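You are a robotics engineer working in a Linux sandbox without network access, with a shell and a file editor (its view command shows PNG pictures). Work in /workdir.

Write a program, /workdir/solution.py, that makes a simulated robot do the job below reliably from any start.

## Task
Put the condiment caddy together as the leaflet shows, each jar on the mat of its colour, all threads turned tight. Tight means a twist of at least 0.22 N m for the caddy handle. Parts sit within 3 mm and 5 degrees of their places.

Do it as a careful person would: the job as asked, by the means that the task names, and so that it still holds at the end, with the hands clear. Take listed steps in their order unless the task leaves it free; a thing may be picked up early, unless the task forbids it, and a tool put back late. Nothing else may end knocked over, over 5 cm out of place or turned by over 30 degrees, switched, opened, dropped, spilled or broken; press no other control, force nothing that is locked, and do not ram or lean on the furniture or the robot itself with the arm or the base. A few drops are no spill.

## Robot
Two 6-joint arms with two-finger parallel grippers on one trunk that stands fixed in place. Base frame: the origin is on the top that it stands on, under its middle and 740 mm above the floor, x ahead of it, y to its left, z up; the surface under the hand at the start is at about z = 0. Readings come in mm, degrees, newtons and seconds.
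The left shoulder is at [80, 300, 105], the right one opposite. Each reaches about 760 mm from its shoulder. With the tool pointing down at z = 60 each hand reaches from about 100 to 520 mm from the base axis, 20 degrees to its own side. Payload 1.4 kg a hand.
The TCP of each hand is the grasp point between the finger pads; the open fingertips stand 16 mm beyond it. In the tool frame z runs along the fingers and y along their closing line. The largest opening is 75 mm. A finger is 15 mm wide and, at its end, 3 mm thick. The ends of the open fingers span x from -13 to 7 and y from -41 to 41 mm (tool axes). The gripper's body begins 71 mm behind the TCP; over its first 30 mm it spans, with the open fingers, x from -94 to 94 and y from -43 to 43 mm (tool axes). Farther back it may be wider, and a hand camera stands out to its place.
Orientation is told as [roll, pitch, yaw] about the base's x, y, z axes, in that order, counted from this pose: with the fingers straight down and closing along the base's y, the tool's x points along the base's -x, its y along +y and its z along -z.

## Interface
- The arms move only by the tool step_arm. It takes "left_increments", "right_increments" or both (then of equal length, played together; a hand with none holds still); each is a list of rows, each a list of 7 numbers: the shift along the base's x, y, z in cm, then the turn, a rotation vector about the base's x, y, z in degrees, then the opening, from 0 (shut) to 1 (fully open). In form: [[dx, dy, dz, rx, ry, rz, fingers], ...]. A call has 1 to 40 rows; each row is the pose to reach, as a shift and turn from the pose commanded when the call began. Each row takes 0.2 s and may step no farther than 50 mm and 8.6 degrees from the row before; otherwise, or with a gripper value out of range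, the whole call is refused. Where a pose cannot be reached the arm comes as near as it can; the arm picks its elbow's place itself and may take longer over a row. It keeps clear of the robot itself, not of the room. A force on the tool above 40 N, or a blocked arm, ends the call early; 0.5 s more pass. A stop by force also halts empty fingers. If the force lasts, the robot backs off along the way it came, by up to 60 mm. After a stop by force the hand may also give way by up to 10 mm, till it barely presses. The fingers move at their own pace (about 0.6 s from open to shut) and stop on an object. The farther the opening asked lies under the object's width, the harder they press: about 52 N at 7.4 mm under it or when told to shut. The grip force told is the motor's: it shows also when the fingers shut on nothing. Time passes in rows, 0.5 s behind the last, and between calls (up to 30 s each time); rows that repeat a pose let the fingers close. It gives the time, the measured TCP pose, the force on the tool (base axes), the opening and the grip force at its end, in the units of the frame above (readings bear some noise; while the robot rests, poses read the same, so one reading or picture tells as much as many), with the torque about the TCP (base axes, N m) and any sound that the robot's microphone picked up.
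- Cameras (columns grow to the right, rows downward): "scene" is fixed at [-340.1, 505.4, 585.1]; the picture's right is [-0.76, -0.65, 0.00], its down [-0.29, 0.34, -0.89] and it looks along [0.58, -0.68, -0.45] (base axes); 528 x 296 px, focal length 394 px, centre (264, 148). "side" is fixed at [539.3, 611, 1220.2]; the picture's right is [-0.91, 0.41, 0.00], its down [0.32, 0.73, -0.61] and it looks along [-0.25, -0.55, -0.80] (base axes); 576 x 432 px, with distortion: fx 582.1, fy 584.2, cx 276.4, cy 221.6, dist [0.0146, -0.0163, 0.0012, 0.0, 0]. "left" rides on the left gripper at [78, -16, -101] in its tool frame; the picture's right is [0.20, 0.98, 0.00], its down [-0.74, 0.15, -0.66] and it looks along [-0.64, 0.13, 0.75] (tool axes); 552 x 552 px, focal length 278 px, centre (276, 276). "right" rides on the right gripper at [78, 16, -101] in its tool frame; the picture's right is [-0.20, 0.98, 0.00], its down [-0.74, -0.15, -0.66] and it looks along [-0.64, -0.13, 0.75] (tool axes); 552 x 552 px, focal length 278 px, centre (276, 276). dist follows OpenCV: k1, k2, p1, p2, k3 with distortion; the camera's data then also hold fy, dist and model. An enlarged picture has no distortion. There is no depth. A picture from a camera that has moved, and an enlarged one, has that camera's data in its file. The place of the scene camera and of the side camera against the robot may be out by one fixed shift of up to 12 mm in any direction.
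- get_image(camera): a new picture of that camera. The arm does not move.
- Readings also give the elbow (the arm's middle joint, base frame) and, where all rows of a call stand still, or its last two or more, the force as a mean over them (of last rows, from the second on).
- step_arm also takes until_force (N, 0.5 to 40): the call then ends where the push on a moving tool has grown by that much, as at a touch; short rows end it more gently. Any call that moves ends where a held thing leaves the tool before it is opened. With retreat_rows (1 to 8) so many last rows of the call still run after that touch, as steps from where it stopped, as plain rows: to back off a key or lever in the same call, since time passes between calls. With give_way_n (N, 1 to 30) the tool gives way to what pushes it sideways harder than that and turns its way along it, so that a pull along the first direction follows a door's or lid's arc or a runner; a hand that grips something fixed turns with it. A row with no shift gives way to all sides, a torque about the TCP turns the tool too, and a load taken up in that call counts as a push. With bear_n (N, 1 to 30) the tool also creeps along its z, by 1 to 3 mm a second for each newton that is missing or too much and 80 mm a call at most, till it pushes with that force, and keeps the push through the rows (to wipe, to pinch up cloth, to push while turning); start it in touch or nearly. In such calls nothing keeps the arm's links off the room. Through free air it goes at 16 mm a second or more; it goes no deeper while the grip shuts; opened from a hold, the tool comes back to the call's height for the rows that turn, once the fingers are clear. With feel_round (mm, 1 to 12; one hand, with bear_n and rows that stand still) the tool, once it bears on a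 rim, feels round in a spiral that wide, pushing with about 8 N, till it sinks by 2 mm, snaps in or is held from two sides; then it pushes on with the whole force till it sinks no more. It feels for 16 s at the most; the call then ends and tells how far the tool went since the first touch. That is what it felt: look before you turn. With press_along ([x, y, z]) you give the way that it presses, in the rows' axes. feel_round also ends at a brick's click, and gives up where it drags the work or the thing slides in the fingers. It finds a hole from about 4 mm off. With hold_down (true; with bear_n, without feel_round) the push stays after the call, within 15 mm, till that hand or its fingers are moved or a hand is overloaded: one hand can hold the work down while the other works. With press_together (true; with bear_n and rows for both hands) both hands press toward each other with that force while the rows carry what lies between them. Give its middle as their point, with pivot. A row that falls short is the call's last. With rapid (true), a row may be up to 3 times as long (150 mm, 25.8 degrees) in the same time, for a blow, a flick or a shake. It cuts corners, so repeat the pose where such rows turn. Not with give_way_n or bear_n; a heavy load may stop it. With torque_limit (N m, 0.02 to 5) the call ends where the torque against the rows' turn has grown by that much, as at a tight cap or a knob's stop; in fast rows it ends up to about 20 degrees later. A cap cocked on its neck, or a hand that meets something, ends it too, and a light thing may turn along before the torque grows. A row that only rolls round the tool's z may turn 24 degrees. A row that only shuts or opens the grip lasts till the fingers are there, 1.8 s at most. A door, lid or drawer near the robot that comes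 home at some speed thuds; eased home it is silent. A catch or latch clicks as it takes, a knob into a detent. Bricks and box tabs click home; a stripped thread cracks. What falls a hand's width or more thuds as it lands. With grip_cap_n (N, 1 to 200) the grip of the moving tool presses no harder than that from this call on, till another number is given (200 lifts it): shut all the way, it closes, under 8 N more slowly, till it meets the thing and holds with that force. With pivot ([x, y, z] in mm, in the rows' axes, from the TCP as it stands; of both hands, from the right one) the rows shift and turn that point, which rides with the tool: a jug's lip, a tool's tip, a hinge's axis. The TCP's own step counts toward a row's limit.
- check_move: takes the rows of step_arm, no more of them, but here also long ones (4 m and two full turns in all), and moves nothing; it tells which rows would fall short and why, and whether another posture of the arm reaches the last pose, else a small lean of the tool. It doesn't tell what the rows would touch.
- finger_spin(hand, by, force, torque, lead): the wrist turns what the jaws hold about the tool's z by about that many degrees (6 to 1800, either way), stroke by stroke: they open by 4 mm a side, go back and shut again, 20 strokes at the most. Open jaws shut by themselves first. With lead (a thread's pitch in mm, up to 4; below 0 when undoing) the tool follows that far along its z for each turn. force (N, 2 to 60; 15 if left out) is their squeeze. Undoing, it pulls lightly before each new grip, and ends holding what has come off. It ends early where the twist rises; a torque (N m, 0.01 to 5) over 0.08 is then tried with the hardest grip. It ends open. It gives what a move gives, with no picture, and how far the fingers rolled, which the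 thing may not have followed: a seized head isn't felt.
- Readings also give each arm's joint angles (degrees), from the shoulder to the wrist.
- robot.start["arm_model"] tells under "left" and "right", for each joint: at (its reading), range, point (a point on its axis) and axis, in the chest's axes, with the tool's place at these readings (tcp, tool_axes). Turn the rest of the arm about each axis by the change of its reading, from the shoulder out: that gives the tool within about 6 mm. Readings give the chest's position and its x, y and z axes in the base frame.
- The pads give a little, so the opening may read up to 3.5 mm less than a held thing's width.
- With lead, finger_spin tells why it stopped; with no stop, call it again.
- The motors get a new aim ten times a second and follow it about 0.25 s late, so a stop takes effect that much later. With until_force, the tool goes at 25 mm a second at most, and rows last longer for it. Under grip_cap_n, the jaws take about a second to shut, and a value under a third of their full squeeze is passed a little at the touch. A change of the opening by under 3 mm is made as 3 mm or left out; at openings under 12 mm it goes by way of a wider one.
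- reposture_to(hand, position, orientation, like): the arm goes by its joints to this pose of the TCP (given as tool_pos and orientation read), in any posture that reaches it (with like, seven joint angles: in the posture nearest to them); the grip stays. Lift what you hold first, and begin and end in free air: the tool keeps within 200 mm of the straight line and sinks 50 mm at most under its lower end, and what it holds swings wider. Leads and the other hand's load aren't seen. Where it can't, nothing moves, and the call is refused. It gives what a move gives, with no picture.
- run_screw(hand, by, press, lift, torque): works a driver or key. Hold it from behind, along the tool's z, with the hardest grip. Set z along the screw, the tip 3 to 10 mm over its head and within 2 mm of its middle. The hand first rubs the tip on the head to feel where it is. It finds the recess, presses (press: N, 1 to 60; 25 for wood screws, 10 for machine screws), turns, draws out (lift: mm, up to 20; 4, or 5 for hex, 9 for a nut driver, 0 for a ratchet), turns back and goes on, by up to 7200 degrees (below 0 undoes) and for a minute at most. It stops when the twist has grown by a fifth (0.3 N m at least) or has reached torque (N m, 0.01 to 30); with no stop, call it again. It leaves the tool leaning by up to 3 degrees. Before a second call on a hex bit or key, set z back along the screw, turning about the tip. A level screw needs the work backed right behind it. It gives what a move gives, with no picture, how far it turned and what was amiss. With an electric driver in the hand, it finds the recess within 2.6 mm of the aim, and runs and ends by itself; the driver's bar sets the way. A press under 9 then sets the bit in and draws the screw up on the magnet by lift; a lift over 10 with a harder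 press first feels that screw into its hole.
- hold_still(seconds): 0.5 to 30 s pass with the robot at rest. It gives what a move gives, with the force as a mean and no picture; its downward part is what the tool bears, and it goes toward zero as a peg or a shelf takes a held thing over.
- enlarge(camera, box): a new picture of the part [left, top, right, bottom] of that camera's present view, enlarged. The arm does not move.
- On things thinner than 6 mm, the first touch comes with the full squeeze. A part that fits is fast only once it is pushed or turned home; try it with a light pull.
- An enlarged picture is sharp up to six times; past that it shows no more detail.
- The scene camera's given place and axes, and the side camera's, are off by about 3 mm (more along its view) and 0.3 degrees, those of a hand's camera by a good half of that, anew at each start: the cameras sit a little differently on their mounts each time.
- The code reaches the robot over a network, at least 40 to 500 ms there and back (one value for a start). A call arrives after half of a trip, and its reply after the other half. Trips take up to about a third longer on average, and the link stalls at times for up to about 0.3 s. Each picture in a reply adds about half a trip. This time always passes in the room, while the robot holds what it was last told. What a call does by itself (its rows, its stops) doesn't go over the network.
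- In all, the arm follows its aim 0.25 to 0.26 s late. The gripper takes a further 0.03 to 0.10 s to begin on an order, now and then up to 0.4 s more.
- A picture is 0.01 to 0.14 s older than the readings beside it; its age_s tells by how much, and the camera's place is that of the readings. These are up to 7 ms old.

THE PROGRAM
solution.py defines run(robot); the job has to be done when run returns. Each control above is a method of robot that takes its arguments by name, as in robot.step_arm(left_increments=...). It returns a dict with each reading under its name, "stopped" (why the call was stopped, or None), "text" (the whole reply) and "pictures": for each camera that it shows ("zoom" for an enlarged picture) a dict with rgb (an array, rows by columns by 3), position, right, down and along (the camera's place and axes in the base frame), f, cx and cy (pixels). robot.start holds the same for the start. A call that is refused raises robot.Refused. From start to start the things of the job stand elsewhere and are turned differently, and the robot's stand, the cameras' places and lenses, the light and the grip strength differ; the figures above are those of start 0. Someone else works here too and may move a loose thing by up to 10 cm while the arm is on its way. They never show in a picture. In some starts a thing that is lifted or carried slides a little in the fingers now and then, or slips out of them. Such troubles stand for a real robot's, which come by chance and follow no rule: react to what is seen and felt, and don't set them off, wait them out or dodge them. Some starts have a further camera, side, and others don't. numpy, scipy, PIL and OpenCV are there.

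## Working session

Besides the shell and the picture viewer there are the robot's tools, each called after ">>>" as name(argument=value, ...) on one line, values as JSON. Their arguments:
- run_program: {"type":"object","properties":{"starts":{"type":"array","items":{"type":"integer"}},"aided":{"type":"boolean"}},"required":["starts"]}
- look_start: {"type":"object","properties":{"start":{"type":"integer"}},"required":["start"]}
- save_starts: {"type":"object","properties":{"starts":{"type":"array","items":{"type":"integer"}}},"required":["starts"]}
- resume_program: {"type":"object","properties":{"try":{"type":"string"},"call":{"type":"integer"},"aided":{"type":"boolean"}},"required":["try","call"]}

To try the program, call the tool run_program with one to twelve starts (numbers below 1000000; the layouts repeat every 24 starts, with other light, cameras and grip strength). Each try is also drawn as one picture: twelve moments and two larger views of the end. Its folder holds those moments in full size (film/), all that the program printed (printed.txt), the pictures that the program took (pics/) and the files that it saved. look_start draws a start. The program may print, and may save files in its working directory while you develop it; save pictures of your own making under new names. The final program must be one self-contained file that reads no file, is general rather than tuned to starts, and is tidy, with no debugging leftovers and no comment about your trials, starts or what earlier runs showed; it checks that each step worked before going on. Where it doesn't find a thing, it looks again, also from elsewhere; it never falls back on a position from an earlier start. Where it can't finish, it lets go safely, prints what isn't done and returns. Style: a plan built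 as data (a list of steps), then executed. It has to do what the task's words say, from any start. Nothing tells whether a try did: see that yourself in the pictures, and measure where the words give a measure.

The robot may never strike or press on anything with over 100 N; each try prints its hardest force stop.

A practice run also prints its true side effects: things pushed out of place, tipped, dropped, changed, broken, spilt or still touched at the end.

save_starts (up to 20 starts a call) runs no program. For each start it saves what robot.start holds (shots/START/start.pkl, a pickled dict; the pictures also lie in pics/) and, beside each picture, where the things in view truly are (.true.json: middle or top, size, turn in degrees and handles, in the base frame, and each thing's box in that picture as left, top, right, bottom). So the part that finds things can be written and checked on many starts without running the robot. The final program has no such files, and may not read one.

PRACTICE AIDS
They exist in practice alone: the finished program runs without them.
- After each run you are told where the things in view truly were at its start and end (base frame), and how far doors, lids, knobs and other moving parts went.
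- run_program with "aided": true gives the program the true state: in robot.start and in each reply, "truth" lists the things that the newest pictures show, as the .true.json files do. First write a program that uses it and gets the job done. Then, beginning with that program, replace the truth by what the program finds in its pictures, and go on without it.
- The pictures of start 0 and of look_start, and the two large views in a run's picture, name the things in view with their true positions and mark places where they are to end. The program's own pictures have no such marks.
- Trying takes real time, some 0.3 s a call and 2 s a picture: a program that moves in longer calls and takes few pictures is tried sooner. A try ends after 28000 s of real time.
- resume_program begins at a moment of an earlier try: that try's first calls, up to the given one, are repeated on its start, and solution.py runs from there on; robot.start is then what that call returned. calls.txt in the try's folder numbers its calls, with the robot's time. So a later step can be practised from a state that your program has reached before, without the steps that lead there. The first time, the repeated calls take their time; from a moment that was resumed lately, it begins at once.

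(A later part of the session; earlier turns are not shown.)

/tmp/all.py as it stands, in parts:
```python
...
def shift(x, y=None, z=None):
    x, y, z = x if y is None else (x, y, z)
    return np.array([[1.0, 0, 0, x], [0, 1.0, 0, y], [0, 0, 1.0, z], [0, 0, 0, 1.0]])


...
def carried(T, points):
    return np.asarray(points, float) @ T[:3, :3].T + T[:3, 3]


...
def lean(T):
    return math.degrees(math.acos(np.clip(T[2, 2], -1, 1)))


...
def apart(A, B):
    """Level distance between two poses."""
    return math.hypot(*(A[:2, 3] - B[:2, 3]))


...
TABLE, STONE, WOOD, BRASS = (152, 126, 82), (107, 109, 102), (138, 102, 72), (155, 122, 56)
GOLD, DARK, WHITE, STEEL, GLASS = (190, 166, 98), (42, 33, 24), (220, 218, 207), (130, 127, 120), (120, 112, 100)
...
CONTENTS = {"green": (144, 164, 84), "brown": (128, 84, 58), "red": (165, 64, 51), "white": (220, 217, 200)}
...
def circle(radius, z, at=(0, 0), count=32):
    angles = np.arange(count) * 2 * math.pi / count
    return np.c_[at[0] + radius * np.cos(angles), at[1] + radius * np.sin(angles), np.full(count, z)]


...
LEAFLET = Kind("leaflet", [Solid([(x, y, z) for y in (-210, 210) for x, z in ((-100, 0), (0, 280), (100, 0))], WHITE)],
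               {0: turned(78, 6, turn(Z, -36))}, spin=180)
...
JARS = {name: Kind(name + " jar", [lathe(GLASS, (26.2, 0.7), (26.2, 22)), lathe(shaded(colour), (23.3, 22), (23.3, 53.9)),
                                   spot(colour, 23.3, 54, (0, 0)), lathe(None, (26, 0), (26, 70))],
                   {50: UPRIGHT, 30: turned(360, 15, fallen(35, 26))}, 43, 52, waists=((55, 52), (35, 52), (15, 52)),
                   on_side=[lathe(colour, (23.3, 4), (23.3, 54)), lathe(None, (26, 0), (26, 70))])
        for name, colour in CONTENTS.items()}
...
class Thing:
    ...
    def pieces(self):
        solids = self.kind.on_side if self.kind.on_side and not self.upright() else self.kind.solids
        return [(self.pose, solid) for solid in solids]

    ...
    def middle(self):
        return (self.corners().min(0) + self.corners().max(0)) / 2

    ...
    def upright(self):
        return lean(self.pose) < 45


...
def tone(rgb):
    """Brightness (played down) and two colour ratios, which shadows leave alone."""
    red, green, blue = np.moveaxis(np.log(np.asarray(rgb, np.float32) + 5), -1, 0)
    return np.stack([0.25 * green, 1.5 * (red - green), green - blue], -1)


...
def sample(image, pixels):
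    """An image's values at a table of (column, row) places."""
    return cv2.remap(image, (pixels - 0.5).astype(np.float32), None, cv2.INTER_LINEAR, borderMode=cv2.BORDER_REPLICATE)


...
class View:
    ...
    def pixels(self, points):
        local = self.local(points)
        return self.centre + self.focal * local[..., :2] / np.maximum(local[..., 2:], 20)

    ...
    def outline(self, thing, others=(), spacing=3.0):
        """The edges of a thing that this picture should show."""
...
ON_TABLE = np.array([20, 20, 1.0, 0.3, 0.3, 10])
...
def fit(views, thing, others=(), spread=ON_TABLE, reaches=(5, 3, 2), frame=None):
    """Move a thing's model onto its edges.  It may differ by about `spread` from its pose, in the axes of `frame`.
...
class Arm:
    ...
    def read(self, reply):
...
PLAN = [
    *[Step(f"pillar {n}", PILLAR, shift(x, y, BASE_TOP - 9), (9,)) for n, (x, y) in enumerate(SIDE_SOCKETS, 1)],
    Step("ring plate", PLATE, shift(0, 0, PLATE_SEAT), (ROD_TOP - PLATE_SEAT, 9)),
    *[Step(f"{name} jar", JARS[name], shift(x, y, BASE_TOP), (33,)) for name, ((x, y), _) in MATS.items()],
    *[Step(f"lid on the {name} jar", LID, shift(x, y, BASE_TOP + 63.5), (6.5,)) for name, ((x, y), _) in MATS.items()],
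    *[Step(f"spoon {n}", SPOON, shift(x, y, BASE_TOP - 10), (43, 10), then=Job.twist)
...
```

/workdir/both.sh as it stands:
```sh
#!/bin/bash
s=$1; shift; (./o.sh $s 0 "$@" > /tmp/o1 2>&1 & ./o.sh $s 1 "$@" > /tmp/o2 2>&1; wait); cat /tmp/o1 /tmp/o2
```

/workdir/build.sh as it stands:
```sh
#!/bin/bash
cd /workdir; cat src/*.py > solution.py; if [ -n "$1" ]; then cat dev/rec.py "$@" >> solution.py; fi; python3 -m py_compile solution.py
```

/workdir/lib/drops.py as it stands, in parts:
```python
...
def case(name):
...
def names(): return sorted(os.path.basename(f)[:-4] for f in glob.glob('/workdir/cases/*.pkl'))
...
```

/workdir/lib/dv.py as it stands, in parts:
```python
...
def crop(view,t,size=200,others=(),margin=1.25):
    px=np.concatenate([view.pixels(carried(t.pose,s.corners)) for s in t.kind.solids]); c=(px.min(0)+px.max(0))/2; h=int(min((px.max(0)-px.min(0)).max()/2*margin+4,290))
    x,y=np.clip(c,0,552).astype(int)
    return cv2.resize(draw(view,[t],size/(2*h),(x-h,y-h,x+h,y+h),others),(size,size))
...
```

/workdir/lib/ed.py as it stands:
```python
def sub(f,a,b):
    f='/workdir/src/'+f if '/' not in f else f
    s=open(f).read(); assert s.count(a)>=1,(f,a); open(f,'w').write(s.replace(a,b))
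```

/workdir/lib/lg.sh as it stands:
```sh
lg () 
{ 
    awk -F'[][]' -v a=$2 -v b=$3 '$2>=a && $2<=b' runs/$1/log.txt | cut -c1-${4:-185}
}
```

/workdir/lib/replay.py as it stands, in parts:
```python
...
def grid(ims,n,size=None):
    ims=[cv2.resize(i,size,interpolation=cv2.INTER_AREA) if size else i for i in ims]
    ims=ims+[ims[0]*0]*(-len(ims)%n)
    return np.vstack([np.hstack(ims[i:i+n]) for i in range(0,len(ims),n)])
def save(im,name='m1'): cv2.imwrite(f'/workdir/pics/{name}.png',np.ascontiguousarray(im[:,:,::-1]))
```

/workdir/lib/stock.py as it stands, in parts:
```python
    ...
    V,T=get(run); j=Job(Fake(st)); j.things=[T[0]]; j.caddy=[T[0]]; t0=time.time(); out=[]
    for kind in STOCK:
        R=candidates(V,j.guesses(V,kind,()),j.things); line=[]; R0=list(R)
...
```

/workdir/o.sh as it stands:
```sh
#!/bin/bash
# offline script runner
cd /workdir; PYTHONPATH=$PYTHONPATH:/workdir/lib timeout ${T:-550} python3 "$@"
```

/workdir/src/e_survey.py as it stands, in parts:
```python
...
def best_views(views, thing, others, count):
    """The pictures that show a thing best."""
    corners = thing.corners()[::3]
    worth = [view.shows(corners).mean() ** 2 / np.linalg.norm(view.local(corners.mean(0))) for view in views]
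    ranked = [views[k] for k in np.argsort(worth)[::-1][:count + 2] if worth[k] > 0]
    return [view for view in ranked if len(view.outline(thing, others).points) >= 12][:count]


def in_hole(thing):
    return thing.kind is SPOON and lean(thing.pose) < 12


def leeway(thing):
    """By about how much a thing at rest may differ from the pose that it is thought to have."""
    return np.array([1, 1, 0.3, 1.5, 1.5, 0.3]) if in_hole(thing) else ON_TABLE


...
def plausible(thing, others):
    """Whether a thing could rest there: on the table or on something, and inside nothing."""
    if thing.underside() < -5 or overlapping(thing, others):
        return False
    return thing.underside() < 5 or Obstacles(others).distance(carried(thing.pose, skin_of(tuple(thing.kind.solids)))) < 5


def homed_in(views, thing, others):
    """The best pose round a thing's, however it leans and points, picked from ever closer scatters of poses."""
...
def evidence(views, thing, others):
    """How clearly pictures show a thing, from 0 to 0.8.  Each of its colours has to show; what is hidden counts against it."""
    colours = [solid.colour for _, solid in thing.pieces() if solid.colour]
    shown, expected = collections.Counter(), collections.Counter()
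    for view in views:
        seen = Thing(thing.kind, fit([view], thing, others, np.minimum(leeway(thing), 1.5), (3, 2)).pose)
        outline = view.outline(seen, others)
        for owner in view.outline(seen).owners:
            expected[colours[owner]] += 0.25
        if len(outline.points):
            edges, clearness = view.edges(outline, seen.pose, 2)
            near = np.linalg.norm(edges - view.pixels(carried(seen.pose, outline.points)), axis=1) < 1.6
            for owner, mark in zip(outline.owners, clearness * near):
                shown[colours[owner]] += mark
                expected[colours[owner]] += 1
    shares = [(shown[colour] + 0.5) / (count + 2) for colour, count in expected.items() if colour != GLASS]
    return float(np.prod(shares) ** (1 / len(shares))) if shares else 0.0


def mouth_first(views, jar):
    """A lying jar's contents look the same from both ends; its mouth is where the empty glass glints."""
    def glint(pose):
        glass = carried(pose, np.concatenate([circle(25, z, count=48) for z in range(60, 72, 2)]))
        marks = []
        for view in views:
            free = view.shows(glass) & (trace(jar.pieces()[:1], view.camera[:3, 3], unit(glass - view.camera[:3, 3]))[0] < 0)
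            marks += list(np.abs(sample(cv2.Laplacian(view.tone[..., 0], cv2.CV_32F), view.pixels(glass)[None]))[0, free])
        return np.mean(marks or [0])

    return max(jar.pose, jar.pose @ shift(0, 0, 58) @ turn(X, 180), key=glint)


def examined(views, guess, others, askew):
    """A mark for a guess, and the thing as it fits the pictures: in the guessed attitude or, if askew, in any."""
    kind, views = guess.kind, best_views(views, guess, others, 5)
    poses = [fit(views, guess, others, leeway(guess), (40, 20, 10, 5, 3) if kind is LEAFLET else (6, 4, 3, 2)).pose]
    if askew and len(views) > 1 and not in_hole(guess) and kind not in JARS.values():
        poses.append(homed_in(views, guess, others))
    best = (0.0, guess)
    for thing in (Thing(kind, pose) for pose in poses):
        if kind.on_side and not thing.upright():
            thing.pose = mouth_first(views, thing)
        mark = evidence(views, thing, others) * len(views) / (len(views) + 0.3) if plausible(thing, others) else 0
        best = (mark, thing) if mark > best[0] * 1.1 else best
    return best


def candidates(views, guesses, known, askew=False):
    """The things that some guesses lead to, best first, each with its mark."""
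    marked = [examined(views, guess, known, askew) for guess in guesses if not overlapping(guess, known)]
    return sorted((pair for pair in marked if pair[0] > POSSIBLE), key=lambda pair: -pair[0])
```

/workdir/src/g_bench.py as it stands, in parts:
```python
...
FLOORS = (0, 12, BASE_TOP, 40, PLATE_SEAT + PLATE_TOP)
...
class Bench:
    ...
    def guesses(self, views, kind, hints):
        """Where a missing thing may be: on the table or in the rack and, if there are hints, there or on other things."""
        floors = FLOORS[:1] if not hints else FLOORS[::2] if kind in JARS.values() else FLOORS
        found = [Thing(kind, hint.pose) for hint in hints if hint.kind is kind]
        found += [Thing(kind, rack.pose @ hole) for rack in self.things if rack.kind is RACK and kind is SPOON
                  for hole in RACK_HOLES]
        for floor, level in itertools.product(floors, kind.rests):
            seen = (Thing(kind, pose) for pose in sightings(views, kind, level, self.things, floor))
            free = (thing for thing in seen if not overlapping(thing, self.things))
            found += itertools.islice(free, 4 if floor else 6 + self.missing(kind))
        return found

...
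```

```bash
cd /workdir && cat > /tmp/e.py <<'EOF'
from ed import sub
sub('e_survey.py','''def mouth_first(''','''def rightly_filled(views, jar):
    """Whether the middle of a jar's contents looks more like its own colour than like another jar's or the table's."""
    points = carried(jar.pose, np.r_[circle(12, 52, count=8), circle(12, 40, count=8)])
    seen = np.median(np.concatenate([sample(view.tone, view.pixels(points)[None])[0] for view in views]), axis=0)
    colours = {None: TABLE, **{JARS[name]: colour for name, colour in CONTENTS.items()}}
    return jar.kind is min(colours, key=lambda kind: np.linalg.norm(tone(colours[kind]) - seen))


def mouth_first(''')
s=open('src/e_survey.py').read()
i=s.index('def examined('); j=s.index('def candidates(')
s=s[:i]+'''def examined(views, guess, others, askew):
    """A mark for a guess, and the thing as it fits the pictures: in the guessed attitude or, if askew, in any."""
    kind, views = guess.kind, best_views(views, guess, others, 5)
    jar, best = kind in JARS.values(), (0.0, guess)
    if not views or jar and not rightly_filled(views, guess):
        return best
    poses = [fit(views, guess, others, leeway(guess), (40, 20, 10, 5, 3) if kind is LEAFLET else (6, 4, 3, 2)).pose]
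    if askew and len(views) > 1 and not in_hole(guess) and not jar:
        poses.append(homed_in(views, guess, others))
    for thing in (Thing(kind, pose) for pose in poses):
        weight = len(views) / (len(views) + 0.3)
        if jar and not thing.upright():
            thing.pose, weight = mouth_first(views, thing), 0.85 * weight
        mark = weight * evidence(views, thing, others) if plausible(thing, others) else 0
        best = (mark, thing) if mark > best[0] * 1.1 else best
    return best


'''+s[j:]
open('src/e_survey.py','w').write(s)
sub('g_bench.py','''        floors = FLOORS[:1] if not hints else FLOORS[::2] if kind in JARS.values() else FLOORS
''','''        floors, levels = FLOORS if hints else [0], list(kind.rests)
        if kind in JARS.values():
            floors, levels = floors[::2], levels if hints else levels[:1]
''')
sub('g_bench.py','itertools.product(floors, kind.rests):','itertools.product(floors, levels):')
EOF
./o.sh /tmp/e.py; cat > lib/find2.py <<'EOF'
from drops import *
def run(name):
    job,lost,V,tr=case(name); kind=lost.kind; t0=time.time()
    if KF and KF not in kind.name: return
    V=V[:9]
    hints=[lost]+[Thing(kind,job.caddy[0].pose@p.seat) for p in PLAN if p.kind is kind and all(apart(job.caddy[0].pose@p.seat,t.pose)>10 for t in job.caddy if t.kind is kind)][:1]
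    G=job.guesses(V,kind,hints); t1=time.time()
    R=candidates(V,G,job.things,True); out=[]; seen=[]
    for m,t in R:
        if all(np.linalg.norm(t.middle()-s)>5 for s in seen):
            seen.append(t.middle()); out.append(('T' if tr and np.linalg.norm(t.middle()-tr['centre'])<6 else 'f')+'%.2f'%m+str(t.middle().round().astype(int))+'l%d'%lean(t.pose))
    print(name[4:],kind.name[:5],tr and (tr['tilt'],tr['centre']),len(V),'v %.0f+%.0fs'%(t1-t0,time.time()-t1),*out[:3],flush=True)
if __name__=='__main__':
    KF=sys.argv[2]
    N=[n for n in names() if any(a in n for a in sys.argv[3:])]
    for n in N[int(sys.argv[1])::2]: run(n)
EOF
./both.sh lib/find2.py jar 026
```

```text
start24_185 green None 5 v 1+5s f0.53[ 274 -221   58]l0
start24_251 red j (0, [253.0, -410.0, 35.0]) 5 v 1+4s T0.32[ 253 -410   36]l0
start28_248 green None 5 v 1+5s f0.49[380 -68  58]l0
start28_352 red j (0, [234.0, -304.0, 35.0]) 8 v 2+4s T0.29[ 234 -304   36]l0
start33_224 green None 5 v 1+5s f0.47[187 262  58]l0
start33_293 red j (0, [190.0, 177.0, 57.0]) 5 v 1+5s T0.40[189 175  59]l0
start24_220 brown (0, [361.0, -220.0, 57.0]) 5 v 1+4s T0.43[ 361 -220   57]l0 f0.27[ 361 -219   86]l0
start28_280 brown (90, [356.0, 345.0, 26.0]) 9 v 2+6s T0.54[356 347  26]l89 T0.48[354 342  26]l89 f0.29[351 341  34]l0
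start28_403 white (0, [300.0, -167.0, 57.0]) 5 v 1+10s T0.30[ 300 -167   58]l0
start33_258 brown (0, [277.0, 264.0, 57.0]) 5 v 1+6s T0.45[277 262  58]l0 f0.26[273 267  86]l0
start33_324 white (0, [479.0, 169.0, 35.0]) 8 v 2+11s T0.41[480 170  37]l0 T0.31[475 170  36]l0 f0.25[267 180  57]l0
start34_231 green None 8 v 2+5s f0.55[ 238 -638   37]l0
```

```bash
cd /workdir && cat > /tmp/a.py <<'EOF'
from drops import *
ims=[]
for name in ('026_start24_251','026_start28_352','026_start28_403'):
    job,lost,V,tr=case(name); t=Thing(lost.kind,shift(np.array(tr['centre'])-35*Z)); W=best_views(V[:9],t,job.things,5); t.pose=fit(W,t,job.things).pose
    print(name,evidence(W,t,job.things),[round(fit([v],t,job.things,np.minimum(ON_TABLE,1.5),(3,2)).quality,2) for v in W],[collections.Counter(v.outline(t,job.things).owners.tolist()) for v in W])
    ims+=[crop(v,t,220,job.things,1.1) for v in W]
save(grid(ims,5))
EOF
./o.sh /tmp/a.py
```

```text
026_start24_251 0.33951693773269653 [0.69, 0.62, 0.6, 0.58, 0.78] [Counter({0: 55, 2: 46, 1: 44}), Counter({0: 54, 2: 45, 1: 44}), Counter({1: 34, 2: 29, 0: 23}), Counter({1: 45, 2: 45, 0: 34}), Counter({2: 13})]
026_start28_352 0.3128518760204315 [0.65, 0.62, 0.56, 0.57, 0.61] [Counter({0: 55, 2: 46, 1: 44}), Counter({0: 54, 2: 45, 1: 44}), Counter({0: 53, 2: 45, 1: 44}), Counter({2: 45, 0: 42, 1: 39}), Counter({2: 48, 1: 36, 0: 31})]
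026_start28_403 0.28648415207862854 [0.68, 0.62, 0.72, 0.66, 0.68] [Counter({2: 47, 0: 7, 1: 1}), Counter({2: 47, 0: 9, 1: 3}), Counter({2: 49, 0: 8}), Counter({2: 45, 0: 10, 1: 2}), Counter({2: 46, 0: 10, 1: 1})]
```

View /workdir/pics/m1.png

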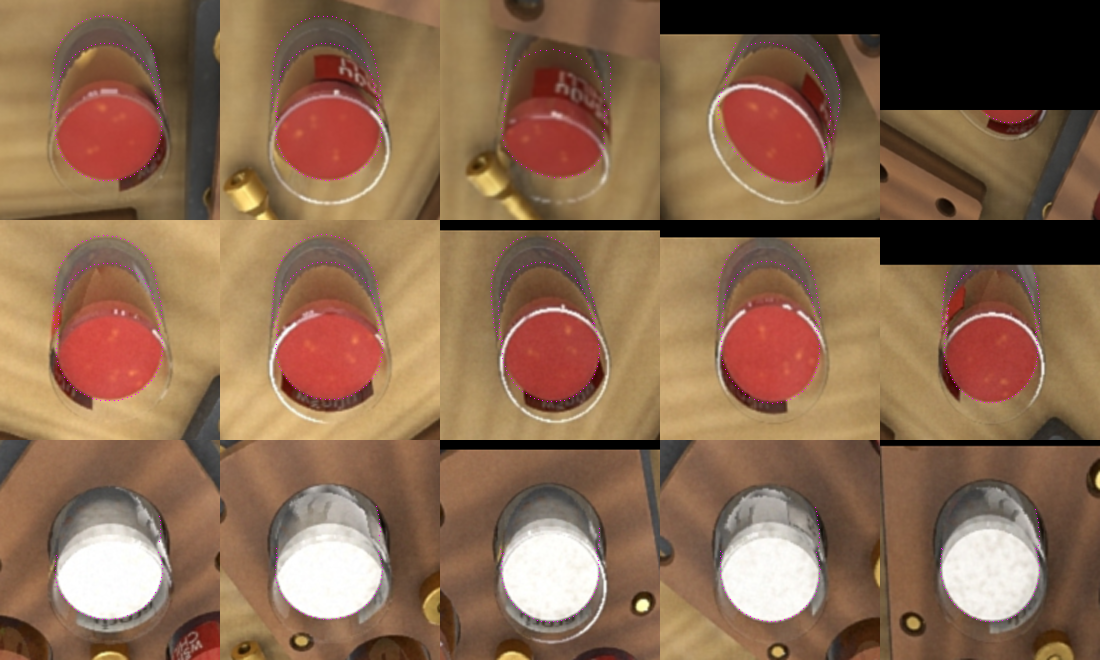

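```bash
cd /workdir && cat > /tmp/e.py <<'EOF'
from ed import sub
sub('e_survey.py','''    """How clearly pictures show a thing, from 0 to 0.8.  Each of its colours has to show; what is hidden counts against it."""
    colours = [solid.colour for _, solid in thing.pieces() if solid.colour]''','''    """How clearly pictures show a thing, from 0 to 0.8.  Each of its materials has to show; what is hidden counts against it."""
    colours = [GLASS if thing.kind in JARS.values() else solid.colour for _, solid in thing.pieces() if solid.colour]''')
sub('e_survey.py',' for colour, count in expected.items() if colour != GLASS]',' for colour, count in expected.items()]')
EOF
./o.sh /tmp/e.py; ./both.sh lib/find2.py jar 026; sed -i 's/    for kind in STOCK:/    j.things=[t for t in T if t.kind not in JARS.values() and t.kind is not PILLAR]\n    for kind in JARS.values():/' lib/stock.py; ./both.sh lib/stock.py
```

```text
start24_185 green None 5 v 1+5s f0.46[ 274 -221   58]l0
start24_251 red j (0, [253.0, -410.0, 35.0]) 5 v 1+4s T0.48[ 253 -410   36]l0
start28_248 green None 5 v 1+5s f0.44[380 -68  58]l0
start28_352 red j (0, [234.0, -304.0, 35.0]) 8 v 2+5s T0.48[ 234 -304   36]l0
start33_224 green None 5 v 1+5s f0.44[187 262  57]l0
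start33_293 red j (0, [190.0, 177.0, 57.0]) 5 v 2+5s T0.42[189 175  59]l0
start24_220 brown (0, [361.0, -220.0, 57.0]) 5 v 1+5s T0.43[ 361 -220   57]l0 f0.40[ 361 -220   88]l0
start28_280 brown (90, [356.0, 345.0, 26.0]) 9 v 3+6s T0.54[356 347  26]l89 T0.48[354 342  26]l89 f0.25[358 354  26]l90
start28_403 white (0, [300.0, -167.0, 57.0]) 5 v 1+10s T0.44[ 300 -167   58]l0
start33_258 brown (0, [277.0, 264.0, 57.0]) 5 v 1+7s T0.46[277 262  58]l0 f0.27[273 267  86]l0
start33_324 white (0, [479.0, 169.0, 35.0]) 8 v 3+12s T0.63[480 170  37]l0 T0.40[475 170  36]l0
start34_231 green None 8 v 5+10s f0.61[ 238 -638   37]l0
025_start0 22s gre 41(34)|bro 53|red 45|whi 59
026_start26 21s gre 60|bro 49|red 54|whi 65
025_start4 22s gre 56(26)|bro 58(52)|red 51|whi 59
025_start6 19s gre 55|bro 41(35)|red 52|whi 57
025_start8 20s gre 57|bro 57|red 48(40)|whi 62
025_start10 21s gre 56|bro 63|red 45|whi 64
026_start25 23s gre 54(44)|bro 51|red 47|whi 61
026_start27 24s gre 52|bro 50(27)|red 52(28)|whi 66
025_start5 18s gre 43|bro 42|red 41|whi 57
029_start55 22s gre 49|bro 48|red 45|whi 50
029_start57 23s gre 58|bro 47|red 50|whi 52(46)
025_start11 20s gre 49(49)|bro 60|red 46|whi 55
```

```bash
cd /workdir && grep -h "CARRY spoon\|CRANK\|CARRY handle" runs/029_start59/log.txt runs/029_start50/log.txt runs/029_start49/log.txt | cut -c1-150; . lib/lg.sh; lg 029_start59 470 483 160
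```

```text
[410] CARRY spoon 1  r 8.4 [ 394. -578.] [433.  46.  20.   0.] [164.  39.  20.  -0.] 
[427] CRANK -120 45
[435] CARRY spoon 2  r 7.5 [ 385. -493.] [377.  37.  10.   0.] [295. -11.  10.   0.] 
[453] CRANK -105 120
[461] CARRY spoon 3  r 17.9 [ 379. -454.] [351.  32.  30.   0.] [105. -27.  30.   0.] 
[481] CRANK -25 5
[486] CARRY spoon 4  r 6.5 [ 385. -532.] [403.  40.  28.   3.] [265. -23.  30.  -0.] 
[502] CRANK -70 115
[510] CARRY handle  r 9.1 [  25. -546.] [331.  31. -15.  -0.] [413.   1.  71.   0.] spot [270.  60.]
[528] CARRY handle  r 2.9 [271.  61.] [414.   0.  30.   0.] [187.   1.  30.  -0.] 
[555] CRANK -60 60
[431] CARRY spoon 1  l 9.1 [404. -20.] [467.  43.  30.   0.] [401.   4.  30.   0.] 
[449] CRANK -85 80
[453] CARRY spoon 2  r 7.8 [ 403. -146.] [374. -25.  20.  -0.] [409.  -5.  20.  -0.] 
[469] CRANK -85 95
[473] CARRY spoon 3  l 12.1 [403. -61.] [495.  47.  40.   0.] [337.  11.  40.   0.] 
[491] CRANK -95 75
[494] CARRY spoon 4  l 9.0 [ 404. -102.] [526.  50.  40.  -0.] [178.  21.  40.   0.] 
[510] CRANK 0 55
[513] CARRY handle  r 9.3 [ 87. 192.] [388.   5.  40.  12.] [365. -96. -47.   0.] spot [270.   0.]
[543] CARRY handle  l 8.7 [ 68. 191.] [212.   3. -25. -12.] [373.  -0.  62.   0.] spot [180. -60.]
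[560] CARRY handle  l 3.0 [179. -58.] [373.  -4.  30.  -0.] [290.  -1.  30.   0.] 
[574] CRANK -70 70
[410] CARRY spoon 1  r 9.3 [ 404. -220.] [350. -14.  20.   0.] [425.   7.  20.  -0.] 
[426] CRANK -85 80
[435] CARRY spoon 2  r 7.6 [ 403. -261.] [342.  -7.  30.  -0.] [506.   9.  30.  -0.] 
[451] CRANK -60 50
[459] CARRY spoon 3  r 7.5 [ 405. -348.] [345.   7.  11.  -2.] [279.   4.  10.  -0.] 
[476] CRANK -105 110
[485] CARRY spoon 4  r 3.0 [ 405. -307.] [342.  -0.  20.  -1.] [395. -51.  20.   0.] 
[501] CRANK -45 120
[514] CARRY handle  r 10.0 [ 176. -358.] [199.  36. -20.  -0.] [404.   2.  67.  -0.] spot [180.  90.]
[533] CARRY handle  r 3.1 [179.  89.] [402.   2.  30.  -0.] [391.  -7.  30.  -0.] 
[547] CRANK -60 70
[470] TRUTHMOVE condiment spoon [ 161. -346.  138.] 3
[470]     r 17 rows  at [ 158.  -343.   183.4] miss [ 1.7 -0.8 -0.1  0.   0.3  0.1] F [ 0.8 -1.5  3.1] T [0. 0. 7.] w20.2 
[471]   fit#143 spoon held q0.85 moved [ 0.   0.3 -0.   0.3 -0.  -0.2] at [ 164.4 -345.6   77.6] err [-0.6  0.3 -0.2] tilt 3 yaw -0 | STEADY [ 0.6  0.4  0.   0.
[471]   fit#144 ring plate  q0.68 moved [-1.   0.2 -0.4 -0.1  0.1  1. ] at [ 248.5 -271.9   47.8] err [-0.5  0.1 -0.9] tilt 0 yaw 1
[472]     r 5 rows  at [ 155.4 -343.1  167.9] miss [-1.   0.5  0.4  0.1 -0.4 -0.1] F [0.6 0.3 1.9] T [ 4.  8. -2.] w20.2 
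[473]   fit#145 spoon held q0.85 moved [-0.   0.2 -0.2 -0.   0.   0.4] at [ 159.2 -345.7   61.9] err [-0.2  0.4  0.1] tilt 2 yaw 0 | STEADY [ 0.1  0.1 -0.  -0. 
[473]   fit#146 ring plate  q0.73 moved [-0.2 -0.1 -0.2 -0.2  0.1 -0.1] at [ 248.3 -272.    47.7] err [-0.7  0.  -0.9] tilt 0 yaw 1
[474]     r 3 rows  at [ 156.9 -343.8  162.9] miss [ 0.9 -0.3  0.2 -0.1 -0.   0.2] F [-0.9 -1.9  1.9] T [3. 6. 4.] w20.2 
[475]     r 5 rows {'until_force': 12.0} at [ 155.1 -343.2  150.7] miss [-0.9  0.3 -0.   0.1 -0.  -0.2] F [0.3 2.4 0.3] T [ 1.  3. -1.] w20.2 
[476] NOTE stopped in row 10 (right hand): the force on the tool changed by as much as was asked; the commanded pose now lies on the row's line, as far along as
[476]     r 10 rows {'until_force': 12.0} at [ 155.2 -343.7  122.3] miss [-0.8 -0.2  8.6 -0.1 -0.4  0.3] F [ 0.   0.4 -1. ] T [ 4.  0. -1.] w20.2 True
[477]     r 5 rows  at [ 155.9 -341.3  137. ] miss [ 1.5  0.3  2.2 -0.1  0.6  0.1] F [-0.5 -1.5 -1.3] T [ 0. -4.  1.] w20.2 
[478]   fit#147 spoon held q0.77 moved [-0.  -0.1  0.1 -0.2  0.  -0.4] at [ 157.3 -344.7   31.2] err [ 0.2  0.2 -0.6] tilt 0 yaw -1 | STEADY [-0.4 -0.3  0.  -0.
[478]   fit#148 ring plate  q0.65 moved [-0.5  0.1  0.3 -0.1  0.2 -0.2] at [ 247.8 -271.9   48. ] err [-0.2  0.2 -0.6] tilt 0 yaw 0
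[479]     r 4 rows  at [ 154.8 -341.3  132.6] miss [ 0.9 -0.5  2.1 -0.  -0.2 -0.3] F [0.5 0.2 0.9] T [-5.  2. -3.] w20.2 
[480]     r 2 rows  at [ 154.1 -341.1  131.3] miss [ 0.2 -0.2  0.7  0.  -0.6  0. ] F [-0.1  0.6  1.3] T [-3.  0. -4.] w20.2 
[481]     r 6 rows {'until_force': 12.0} at [ 154.5 -341.8  116.9] miss [ 0.6 -1.   2.3 -0.3 -0.6 -0.1] F [-1.5  0.6  3.4] T [ 1.  7. -2.] w20.2 
[481] SNAP put t=995
[481] CRANK -25 5
[482]     r 6 rows  at [ 156.7 -342.1  117.3] miss [-0.  -1.3  0.4 -0.3 -0.   0.4] F [-0.5 -1.2  3.8] T [2. 1. 2.] w20.2 
[483]     r 3 rows  at [ 157.5 -341.4  117. ] miss [ 0.8 -0.6 -0.3 -0.5  0.3  0. ] F [-1.7 -0.7  3.7] T [-3. -1.  3.] w20.2 
```

```bash
cd /workdir && ./build.sh dev/stress.py
```

```text
(no output)
```

>>> run_program(starts=[72,73,74,75,77,79,80,83], aided=true)

```text
start 72: the program ran to its end; ended at 4116 s after 1510 calls; force stops 0; side effects: none; picture: runs/030_start72/film.png
truly, at the start (base frame, mm): caddy base middle [318.0, -266.0, 42.0], turned 1.0 degrees; ring plate middle [491.0, 63.0, 12.0], turned -71.0 degrees; brass pillar middle [187.0, -257.0, 22.0], turned -134.0 degrees; condiment spoon middle [404.0, -420.0, 69.0], turned -90.0 degrees; chilli flake jar middle [110.0, -533.0, 35.0], turned 102.0 degrees; jar lid middle [369.0, -741.0, 15.0], turned 48.0 degrees; brass pillar middle [241.0, -418.0, 22.0], turned 95.0 degrees; condiment spoon middle [404.0, -462.0, 69.0], turned -90.0 degrees; sugar jar middle [168.0, 82.0, 35.0], turned -160.0 degrees; jar lid middle [207.0, 249.0, 15.0], turned 147.0 degrees; brass pillar middle [313.0, -404.0, 22.0], turned -60.0 degrees; condiment spoon middle [404.0, -504.0, 69.0], turned -90.0 degrees; fish sauce jar middle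 [257.0, -71.0, 35.0], turned -120.0 degrees; jar lid middle [269.0, 87.0, 15.0], turned -106.0 degrees; brass pillar middle [381.0, -667.0, 22.0], turned 85.0 degrees; condiment spoon middle [404.0, -546.0, 69.0], turned -90.0 degrees
truly, at the end (base frame, mm): caddy base middle [318.0, -266.0, 42.0], turned 1.0 degrees; ring plate middle [318.0, -267.0, 60.0], turned -89.0 degrees; brass pillar middle [320.0, -349.0, 35.0], turned -133.0 degrees; condiment spoon middle [235.0, -187.0, 72.0], turned 1.0 degrees; chilli flake jar middle [127.0, -476.0, 26.0], turned 164.0 degrees; jar lid middle [439.0, -314.0, 24.0], turned 107.0 degrees; brass pillar middle [400.0, -264.0, 35.0], turned 150.0 degrees; condiment spoon middle [408.0, -468.0, 69.0], turned 1.0 degrees; sugar jar middle [362.0, -310.0, 57.0], turned 170.0 degrees; jar lid middle [361.0, -221.0, 100.0], turned 60.0 degrees; brass pillar middle [235.0, -268.0, 35.0], turned -35.0 degrees; condiment spoon middle [398.0, -183.0, 72.0], turned 3.0 degrees; fish sauce jar middle [361.0, -222.0, 57.0], turned -149.0 degrees; jar lid middle [274.0, -223.0, 100.0], turned -150.0 degrees; brass pillar middle [316.0, -184.0, 35.0], turned 175.0 degrees; condiment spoon middle [401.0, -347.0, 72.0], turned 1.0 degrees
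[593] FAILED red jar
[1509] FAILED spoon 4
[1510] END real 7626 calls 2754 cpu 1728 sim 4116

start 73: the program ran to its end; ended at 4982 s after 1717 calls; force stops 0; side effects: none; picture: runs/030_start73/film.png
truly, at the start (base frame, mm): caddy base middle [370.0, -55.0, 42.0], turned 76.0 degrees; ring plate middle [393.0, 389.0, 12.0], turned 3.0 degrees; brass pillar middle [242.0, -227.0, 22.0], turned 155.0 degrees; condiment spoon middle [404.0, -220.0, 69.0], turned -90.0 degrees; chilli flake jar middle [485.0, -423.0, 35.0], turned -65.0 degrees; jar lid middle [115.0, -140.0, 15.0], turned -85.0 degrees; brass pillar middle [165.0, -255.0, 22.0], turned -97.0 degrees; condiment spoon middle [404.0, -262.0, 69.0], turned -90.0 degrees; sugar jar middle [286.0, 178.0, 35.0], turned -146.0 degrees; jar lid middle [128.0, 126.0, 15.0], turned -72.0 degrees; brass pillar middle [321.0, -474.0, 22.0], turned -140.0 degrees; condiment spoon middle [404.0, -304.0, 69.0], turned -90.0 degrees; fish sauce jar middle [122.0, 21.0, 35.0], turned 46.0 degrees; jar lid middle [420.0, 143.0, 15.0], turned -154.0 degrees; brass pillar middle [463.0, -244.0, 22.0], turned 107.0 degrees; condiment spoon middle [404.0, -346.0, 69.0], turned -90.0 degrees
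truly, at the end (base frame, mm): caddy base middle [370.0, -55.0, 42.0], turned 76.0 degrees; ring plate middle [370.0, -54.0, 60.0], turned -104.0 degrees; brass pillar middle [291.0, -35.0, 35.0], turned -174.0 degrees; condiment spoon middle [398.0, -217.0, 69.0], turned -180.0 degrees; chilli flake jar middle [402.0, -107.0, 57.0], turned -49.0 degrees; jar lid middle [423.0, -22.0, 100.0], turned -99.0 degrees; brass pillar middle [450.0, -74.0, 35.0], turned -51.0 degrees; condiment spoon middle [311.0, 44.0, 72.0], turned 75.0 degrees; sugar jar middle [422.0, -22.0, 57.0], turned -161.0 degrees; jar lid middle [402.0, -106.0, 100.0], turned -132.0 degrees; brass pillar middle [390.0, 25.0, 35.0], turned -63.0 degrees; condiment spoon middle [470.0, 5.0, 72.0], turned 77.0 degrees; fish sauce jar middle [338.0, 1.0, 57.0], turned 36.0 degrees; jar lid middle [420.0, 143.0, 15.0], turned -154.0 degrees; brass pillar middle [351.0, -134.0, 35.0], turned 139.0 degrees; condiment spoon middle [270.0, -114.0, 72.0], turned 75.0 degrees
[635] FAILED green jar
[1716] FAILED spoon 4
[1717] END real 8742 calls 3350 cpu 2205 sim 4982

start 74: the program ran to its end; ended at 3121 s after 1304 calls; force stops 0; side effects: none; picture: runs/030_start74/film.png
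truly, at the start (base frame, mm): caddy base middle [315.0, 155.0, 42.0], turned -90.0 degrees; ring plate middle [509.0, 486.0, 12.0], turned 37.0 degrees; brass pillar middle [344.0, 289.0, 22.0], turned 118.0 degrees; condiment spoon middle [404.0, -20.0, 69.0], turned -90.0 degrees; chilli flake jar middle [185.0, -89.0, 35.0], turned -80.0 degrees; jar lid middle [347.0, -273.0, 15.0], turned 167.0 degrees; brass pillar middle [453.0, -179.0, 22.0], turned -156.0 degrees; condiment spoon middle [404.0, -62.0, 69.0], turned -90.0 degrees; sugar jar middle [262.0, 3.0, 35.0], turned 174.0 degrees; jar lid middle [305.0, 423.0, 15.0], turned -25.0 degrees; brass pillar middle [451.0, 34.0, 22.0], turned -146.0 degrees; condiment spoon middle [404.0, -104.0, 69.0], turned -90.0 degrees; fish sauce jar middle [210.0, 396.0, 35.0], turned 131.0 degrees; jar lid middle [140.0, 575.0, 15.0], turned -133.0 degrees; brass pillar middle [226.0, -331.0, 22.0], turned -169.0 degrees; condiment spoon middle [404.0, -146.0, 69.0], turned -90.0 degrees
truly, at the end (base frame, mm): caddy base middle [315.0, 155.0, 42.0], turned -90.0 degrees; ring plate middle [315.0, 155.0, 60.0], turned -1.0 degrees; brass pillar middle [398.0, 154.0, 35.0], turned 86.0 degrees; condiment spoon middle [407.0, -26.0, 69.0], turned -87.0 degrees; chilli flake jar middle [272.0, 200.0, 57.0], turned -19.0 degrees; jar lid middle [270.0, 113.0, 100.0], turned -150.0 degrees; brass pillar middle [233.0, 155.0, 35.0], turned -66.0 degrees; condiment spoon middle [404.0, -62.0, 69.0], turned -90.0 degrees; sugar jar middle [270.0, 112.0, 57.0], turned -165.0 degrees; jar lid middle [361.0, 198.0, 100.0], turned -78.0 degrees; brass pillar middle [316.0, 237.0, 35.0], turned -101.0 degrees; condiment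 spoon middle [409.0, -98.0, 69.0], turned 44.0 degrees; fish sauce jar middle [409.0, 457.0, 35.0], turned 116.0 degrees; jar lid middle [271.0, 200.0, 100.0], turned 121.0 degrees; brass pillar middle [315.0, 73.0, 35.0], turned -64.0 degrees; condiment spoon middle [397.0, 72.0, 72.0], turned -92.0 degrees
[632] FAILED brown jar
[1303] FAILED spoon 2
[1304] END real 5890 calls 2236 cpu 1265 sim 3121

start 75: the program ran to its end; ended at 3066 s after 1202 calls; force stops 0; side effects: none; picture: runs/030_start75/film.png
truly, at the start (base frame, mm): caddy base middle [221.0, 4.0, 42.0], turned 79.0 degrees; ring plate middle [483.0, 298.0, 12.0], turned -124.0 degrees; brass pillar middle [366.0, -30.0, 22.0], turned -130.0 degrees; condiment spoon middle [404.0, -220.0, 69.0], turned -90.0 degrees; chilli flake jar middle [431.0, -85.0, 35.0], turned -60.0 degrees; jar lid middle [393.0, -494.0, 15.0], turned 39.0 degrees; brass pillar middle [462.0, -11.0, 22.0], turned -177.0 degrees; condiment spoon middle [404.0, -262.0, 69.0], turned -90.0 degrees; sugar jar middle [294.0, 313.0, 35.0], turned -125.0 degrees; jar lid middle [393.0, 80.0, 15.0], turned 106.0 degrees; brass pillar middle [448.0, -398.0, 22.0], turned 173.0 degrees; condiment spoon middle [404.0, -304.0, 69.0], turned -90.0 degrees; fish sauce jar middle [179.0, 227.0, 35.0], turned -143.0 degrees; jar lid middle [235.0, 405.0, 15.0], turned -52.0 degrees; brass pillar middle [306.0, -451.0, 22.0], turned 180.0 degrees; condiment spoon middle [404.0, -346.0, 69.0], turned -90.0 degrees
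truly, at the end (base frame, mm): caddy base middle [221.0, 4.0, 42.0], turned 79.0 degrees; ring plate middle [220.0, 5.0, 60.0], turned 170.0 degrees; brass pillar middle [235.0, 86.0, 35.0], turned -95.0 degrees; condiment spoon middle [152.0, 102.0, 72.0], turned -11.0 degrees; chilli flake jar middle [255.0, -47.0, 57.0], turned 19.0 degrees; jar lid middle [270.0, 39.0, 100.0], turned 131.0 degrees; brass pillar middle [206.0, -76.0, 35.0], turned 158.0 degrees; condiment spoon middle [404.0, -262.0, 69.0], turned -90.0 degrees; sugar jar middle [270.0, 40.0, 57.0], turned 179.0 degrees; jar lid middle [185.0, 56.0, 100.0], turned 80.0 degrees; brass pillar middle [140.0, 19.0, 35.0], turned -108.0 degrees; condiment spoon middle [404.0, -304.0, 69.0], turned -90.0 degrees; fish sauce jar middle [185.0, 57.0, 57.0], turned 91.0 degrees; jar lid middle [168.0, -30.0, 100.0], turned -153.0 degrees; brass pillar middle [301.0, -10.0, 35.0], turned -101.0 degrees; condiment spoon middle [404.0, -346.0, 69.0], turned -90.0 degrees
[786] FAILED spoon 1
[1201] FAILED spoon 2
[1202] END real 6844 calls 2234 cpu 1619 sim 3066

start 77: the program ran to its end; ended at 2876 s after 1055 calls; force stops 0; side effects: none; picture: runs/030_start77/film.png
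truly, at the start (base frame, mm): caddy base middle [301.0, -276.0, 42.0], turned -87.0 degrees; ring plate middle [449.0, 111.0, 12.0], turned 82.0 degrees; brass pillar middle [469.0, -688.0, 22.0], turned -81.0 degrees; condiment spoon middle [406.0, -437.0, 69.0], turned -71.0 degrees; chilli flake jar middle [203.0, -761.0, 35.0], turned -120.0 degrees; jar lid middle [369.0, -740.0, 15.0], turned -53.0 degrees; brass pillar middle [337.0, -476.0, 22.0], turned -153.0 degrees; condiment spoon middle [420.0, -477.0, 69.0], turned -71.0 degrees; sugar jar middle [355.0, -100.0, 35.0], turned -34.0 degrees; jar lid middle [134.0, 218.0, 15.0], turned -81.0 degrees; brass pillar middle [306.0, -550.0, 22.0], turned -126.0 degrees; condiment spoon middle [434.0, -516.0, 69.0], turned -71.0 degrees; fish sauce jar middle [114.0, 38.0, 35.0], turned -103.0 degrees; jar lid middle [228.0, 7.0, 15.0], turned 15.0 degrees; brass pillar middle [178.0, -620.0, 22.0], turned -116.0 degrees; condiment spoon middle [448.0, -556.0, 69.0], turned -71.0 degrees
truly, at the end (base frame, mm): caddy base middle [301.0, -276.0, 42.0], turned -87.0 degrees; ring plate middle [301.0, -277.0, 60.0], turned 3.0 degrees; brass pillar middle [383.0, -272.0, 35.0], turned 116.0 degrees; condiment spoon middle [376.0, -191.0, 72.0], turned 93.0 degrees; chilli flake jar middle [255.0, -235.0, 57.0], turned -28.0 degrees; jar lid middle [255.0, -235.0, 100.0], turned 25.0 degrees; brass pillar middle [297.0, -195.0, 35.0], turned -150.0 degrees; condiment spoon middle [215.0, -199.0, 72.0], turned -86.0 degrees; sugar jar middle [258.0, -323.0, 57.0], turned -76.0 degrees; jar lid middle [259.0, -324.0, 100.0], turned 117.0 degrees; brass pillar middle [219.0, -280.0, 35.0], turned -162.0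 degrees; condiment spoon middle [387.0, -353.0, 72.0], turned -99.0 degrees; fish sauce jar middle [347.0, -318.0, 57.0], turned -114.0 degrees; jar lid middle [346.0, -319.0, 100.0], turned -31.0 degrees; brass pillar middle [305.0, -358.0, 35.0], turned -83.0 degrees; condiment spoon middle [224.0, -363.0, 72.0], turned -87.0 degrees
[1054] FAILED handle
[1055] END real 7987 calls 1943 cpu 2422 sim 2876

start 79: the program ran to its end; ended at 3832 s after 1328 calls; force stops 0; side effects: none; picture: runs/030_start79/film.png
truly, at the start (base frame, mm): caddy base middle [294.0, -223.0, 42.0], turned -85.0 degrees; ring plate middle [503.0, 41.0, 12.0], turned 83.0 degrees; brass pillar middle [419.0, -674.0, 22.0], turned 94.0 degrees; condiment spoon middle [404.0, -420.0, 69.0], turned -90.0 degrees; chilli flake jar middle [184.0, -624.0, 35.0], turned -105.0 degrees; jar lid middle [489.0, -594.0, 15.0], turned 62.0 degrees; brass pillar middle [193.0, -411.0, 22.0], turned 161.0 degrees; condiment spoon middle [404.0, -462.0, 69.0], turned -90.0 degrees; sugar jar middle [455.0, -199.0, 35.0], turned 58.0 degrees; jar lid middle [346.0, 178.0, 15.0], turned 170.0 degrees; brass pillar middle [451.0, -495.0, 22.0], turned 167.0 degrees; condiment spoon middle [404.0, -504.0, 69.0], turned -90.0 degrees; fish sauce jar middle [338.0, 8.0, 35.0], turned -16.0 degrees; jar lid middle [112.0, -95.0, 15.0], turned -75.0 degrees; brass pillar middle [264.0, -663.0, 22.0], turned -86.0 degrees; condiment spoon middle [404.0, -546.0, 69.0], turned -90.0 degrees
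truly, at the end (base frame, mm): caddy base middle [294.0, -223.0, 42.0], turned -85.0 degrees; ring plate middle [293.0, -222.0, 60.0], turned 96.0 degrees; brass pillar middle [211.0, -230.0, 35.0], turned 144.0 degrees; condiment spoon middle [380.0, -293.0, 72.0], turned -175.0 degrees; chilli flake jar middle [223.0, -475.0, 26.0], turned -91.0 degrees; jar lid middle [253.0, -269.0, 100.0], turned 134.0 degrees; brass pillar middle [301.0, -305.0, 35.0], turned -164.0 degrees; condiment spoon middle [400.0, -456.0, 69.0], turned 1.0 degrees; sugar jar middle [252.0, -270.0, 57.0], turned 65.0 degrees; jar lid middle [341.0, -261.0, 100.0], turned 145.0 degrees; brass pillar middle [376.0, -215.0, 35.0], turned -173.0 degrees; condiment spoon middle [408.0, -510.0, 69.0], turned -93.0 degrees; fish sauce jar middle [341.0, -262.0, 57.0], turned -55.0 degrees; jar lid middle [332.0, -174.0, 100.0], turned -131.0 degrees; brass pillar middle [285.0, -142.0, 35.0], turned 89.0 degrees; condiment spoon middle [405.0, -547.0, 69.0], turned -91.0 degrees
[561] FAILED red jar
[1327] FAILED spoon 1
[1328] END real 7616 calls 2546 cpu 1828 sim 3831

start 80: the program ran to its end; ended at 3823 s after 1538 calls; force stops 0; side effects: none; picture: runs/030_start80/film.png
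truly, at the start (base frame, mm): caddy base middle [315.0, -115.0, 42.0], turned -2.0 degrees; ring plate middle [315.0, 133.0, 12.0], turned 73.0 degrees; brass pillar middle [488.0, -251.0, 22.0], turned 76.0 degrees; condiment spoon middle [396.0, -265.0, 69.0], turned -87.0 degrees; chilli flake jar middle [234.0, -269.0, 35.0], turned 18.0 degrees; jar lid middle [186.0, -631.0, 15.0], turned 100.0 degrees; brass pillar middle [302.0, -418.0, 9.0], turned 92.0 degrees; condiment spoon middle [399.0, -307.0, 69.0], turned -87.0 degrees; sugar jar middle [106.0, 3.0, 35.0], turned 92.0 degrees; jar lid middle [307.0, 402.0, 15.0], turned -152.0 degrees; brass pillar middle [224.0, -465.0, 22.0], turned 52.0 degrees; condiment spoon middle [401.0, -349.0, 69.0], turned -87.0 degrees; fish sauce jar middle [48.0, 117.0, 35.0], turned -110.0 degrees; jar lid middle [224.0, 327.0, 15.0], turned -16.0 degrees; brass pillar middle [492.0, -495.0, 22.0], turned 151.0 degrees; condiment spoon middle [403.0, -391.0, 69.0], turned -87.0 degrees
truly, at the end (base frame, mm): caddy base middle [373.0, -108.0, 42.0], turned -1.0 degrees; ring plate middle [373.0, -108.0, 60.0], turned 90.0 degrees; brass pillar middle [371.0, -190.0, 35.0], turned -15.0 degrees; condiment spoon middle [453.0, -191.0, 72.0], turned -2.0 degrees; chilli flake jar middle [328.0, -152.0, 57.0], turned 18.0 degrees; jar lid middle [328.0, -152.0, 100.0], turned -49.0 degrees; brass pillar middle [290.0, -106.0, 35.0], turned -153.0 degrees; condiment spoon middle [452.0, -23.0, 72.0], turned -2.0 degrees; sugar jar middle [416.0, -152.0, 57.0], turned 62.0 degrees; jar lid middle [417.0, -64.0, 100.0], turned 149.0 degrees; brass pillar middle [374.0, -26.0, 35.0], turned 141.0 degrees; condiment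 spoon middle [361.0, 209.0, 5.0], turned -93.0 degrees; fish sauce jar middle [416.0, -64.0, 57.0], turned 96.0 degrees; jar lid middle [416.0, -152.0, 100.0], turned -151.0 degrees; brass pillar middle [455.0, -109.0, 35.0], turned -179.0 degrees; condiment spoon middle [289.0, -28.0, 72.0], turned -90.0 degrees
[1168] FAILED spoon 3
[1537] FAILED spoon 4
[1538] END real 8003 calls 2822 cpu 1930 sim 3823

start 83: the program ran to its end; ended at 3850 s after 1359 calls; force stops 0; side effects: none; picture: runs/030_start83/film.png
truly, at the start (base frame, mm): caddy base middle [249.0, -273.0, 42.0], turned 84.0 degrees; ring plate middle [414.0, 120.0, 12.0], turned -92.0 degrees; brass pillar middle [164.0, -414.0, 22.0], turned 76.0 degrees; condiment spoon middle [379.0, -453.0, 69.0], turned -84.0 degrees; chilli flake jar middle [467.0, -508.0, 35.0], turned -94.0 degrees; jar lid middle [460.0, -414.0, 15.0], turned -90.0 degrees; brass pillar middle [407.0, -353.0, 22.0], turned 134.0 degrees; condiment spoon middle [384.0, -494.0, 69.0], turned -84.0 degrees; sugar jar middle [436.0, -143.0, 35.0], turned -128.0 degrees; jar lid middle [146.0, 84.0, 15.0], turned 47.0 degrees; brass pillar middle [285.0, -644.0, 22.0], turned -159.0 degrees; condiment spoon middle [388.0, -536.0, 69.0], turned -84.0 degrees; fish sauce jar middle [177.0, 194.0, 35.0], turned -12.0 degrees; jar lid middle [236.0, -60.0, 15.0], turned 150.0 degrees; brass pillar middle [449.0, -644.0, 22.0], turned 5.0 degrees; condiment spoon middle [392.0, -578.0, 69.0], turned -84.0 degrees
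truly, at the end (base frame, mm): caddy base middle [249.0, -273.0, 42.0], turned 84.0 degrees; ring plate middle [249.0, -272.0, 60.0], turned 174.0 degrees; brass pillar middle [258.0, -191.0, 35.0], turned 175.0 degrees; condiment spoon middle [379.0, -452.0, 69.0], turned -84.0 degrees; chilli flake jar middle [287.0, -321.0, 57.0], turned 21.0 degrees; jar lid middle [298.0, -232.0, 100.0], turned 9.0 degrees; brass pillar middle [167.0, -264.0, 35.0], turned 129.0 degrees; condiment spoon middle [175.0, -182.0, 72.0], turned -6.0 degrees; sugar jar middle [298.0, -232.0, 57.0], turned -121.0 degrees; jar lid middle [200.0, -311.0, 100.0], turned -35.0 degrees; brass pillar middle [331.0, -282.0, 35.0], turned -90.0 degrees; condiment spoon middle [388.0, -536.0, 69.0], turned -84.0 degrees; fish sauce jar middle [209.0, -224.0, 57.0], turned -68.0 degrees; jar lid middle [288.0, -321.0, 100.0], turned 123.0 degrees; brass pillar middle [241.0, -354.0, 35.0], turned -16.0 degrees; condiment spoon middle [392.0, -578.0, 69.0], turned -84.0 degrees
[964] FAILED spoon 1
[1358] FAILED spoon 2
[1359] END real 7891 calls 2618 cpu 1932 sim 3850
```

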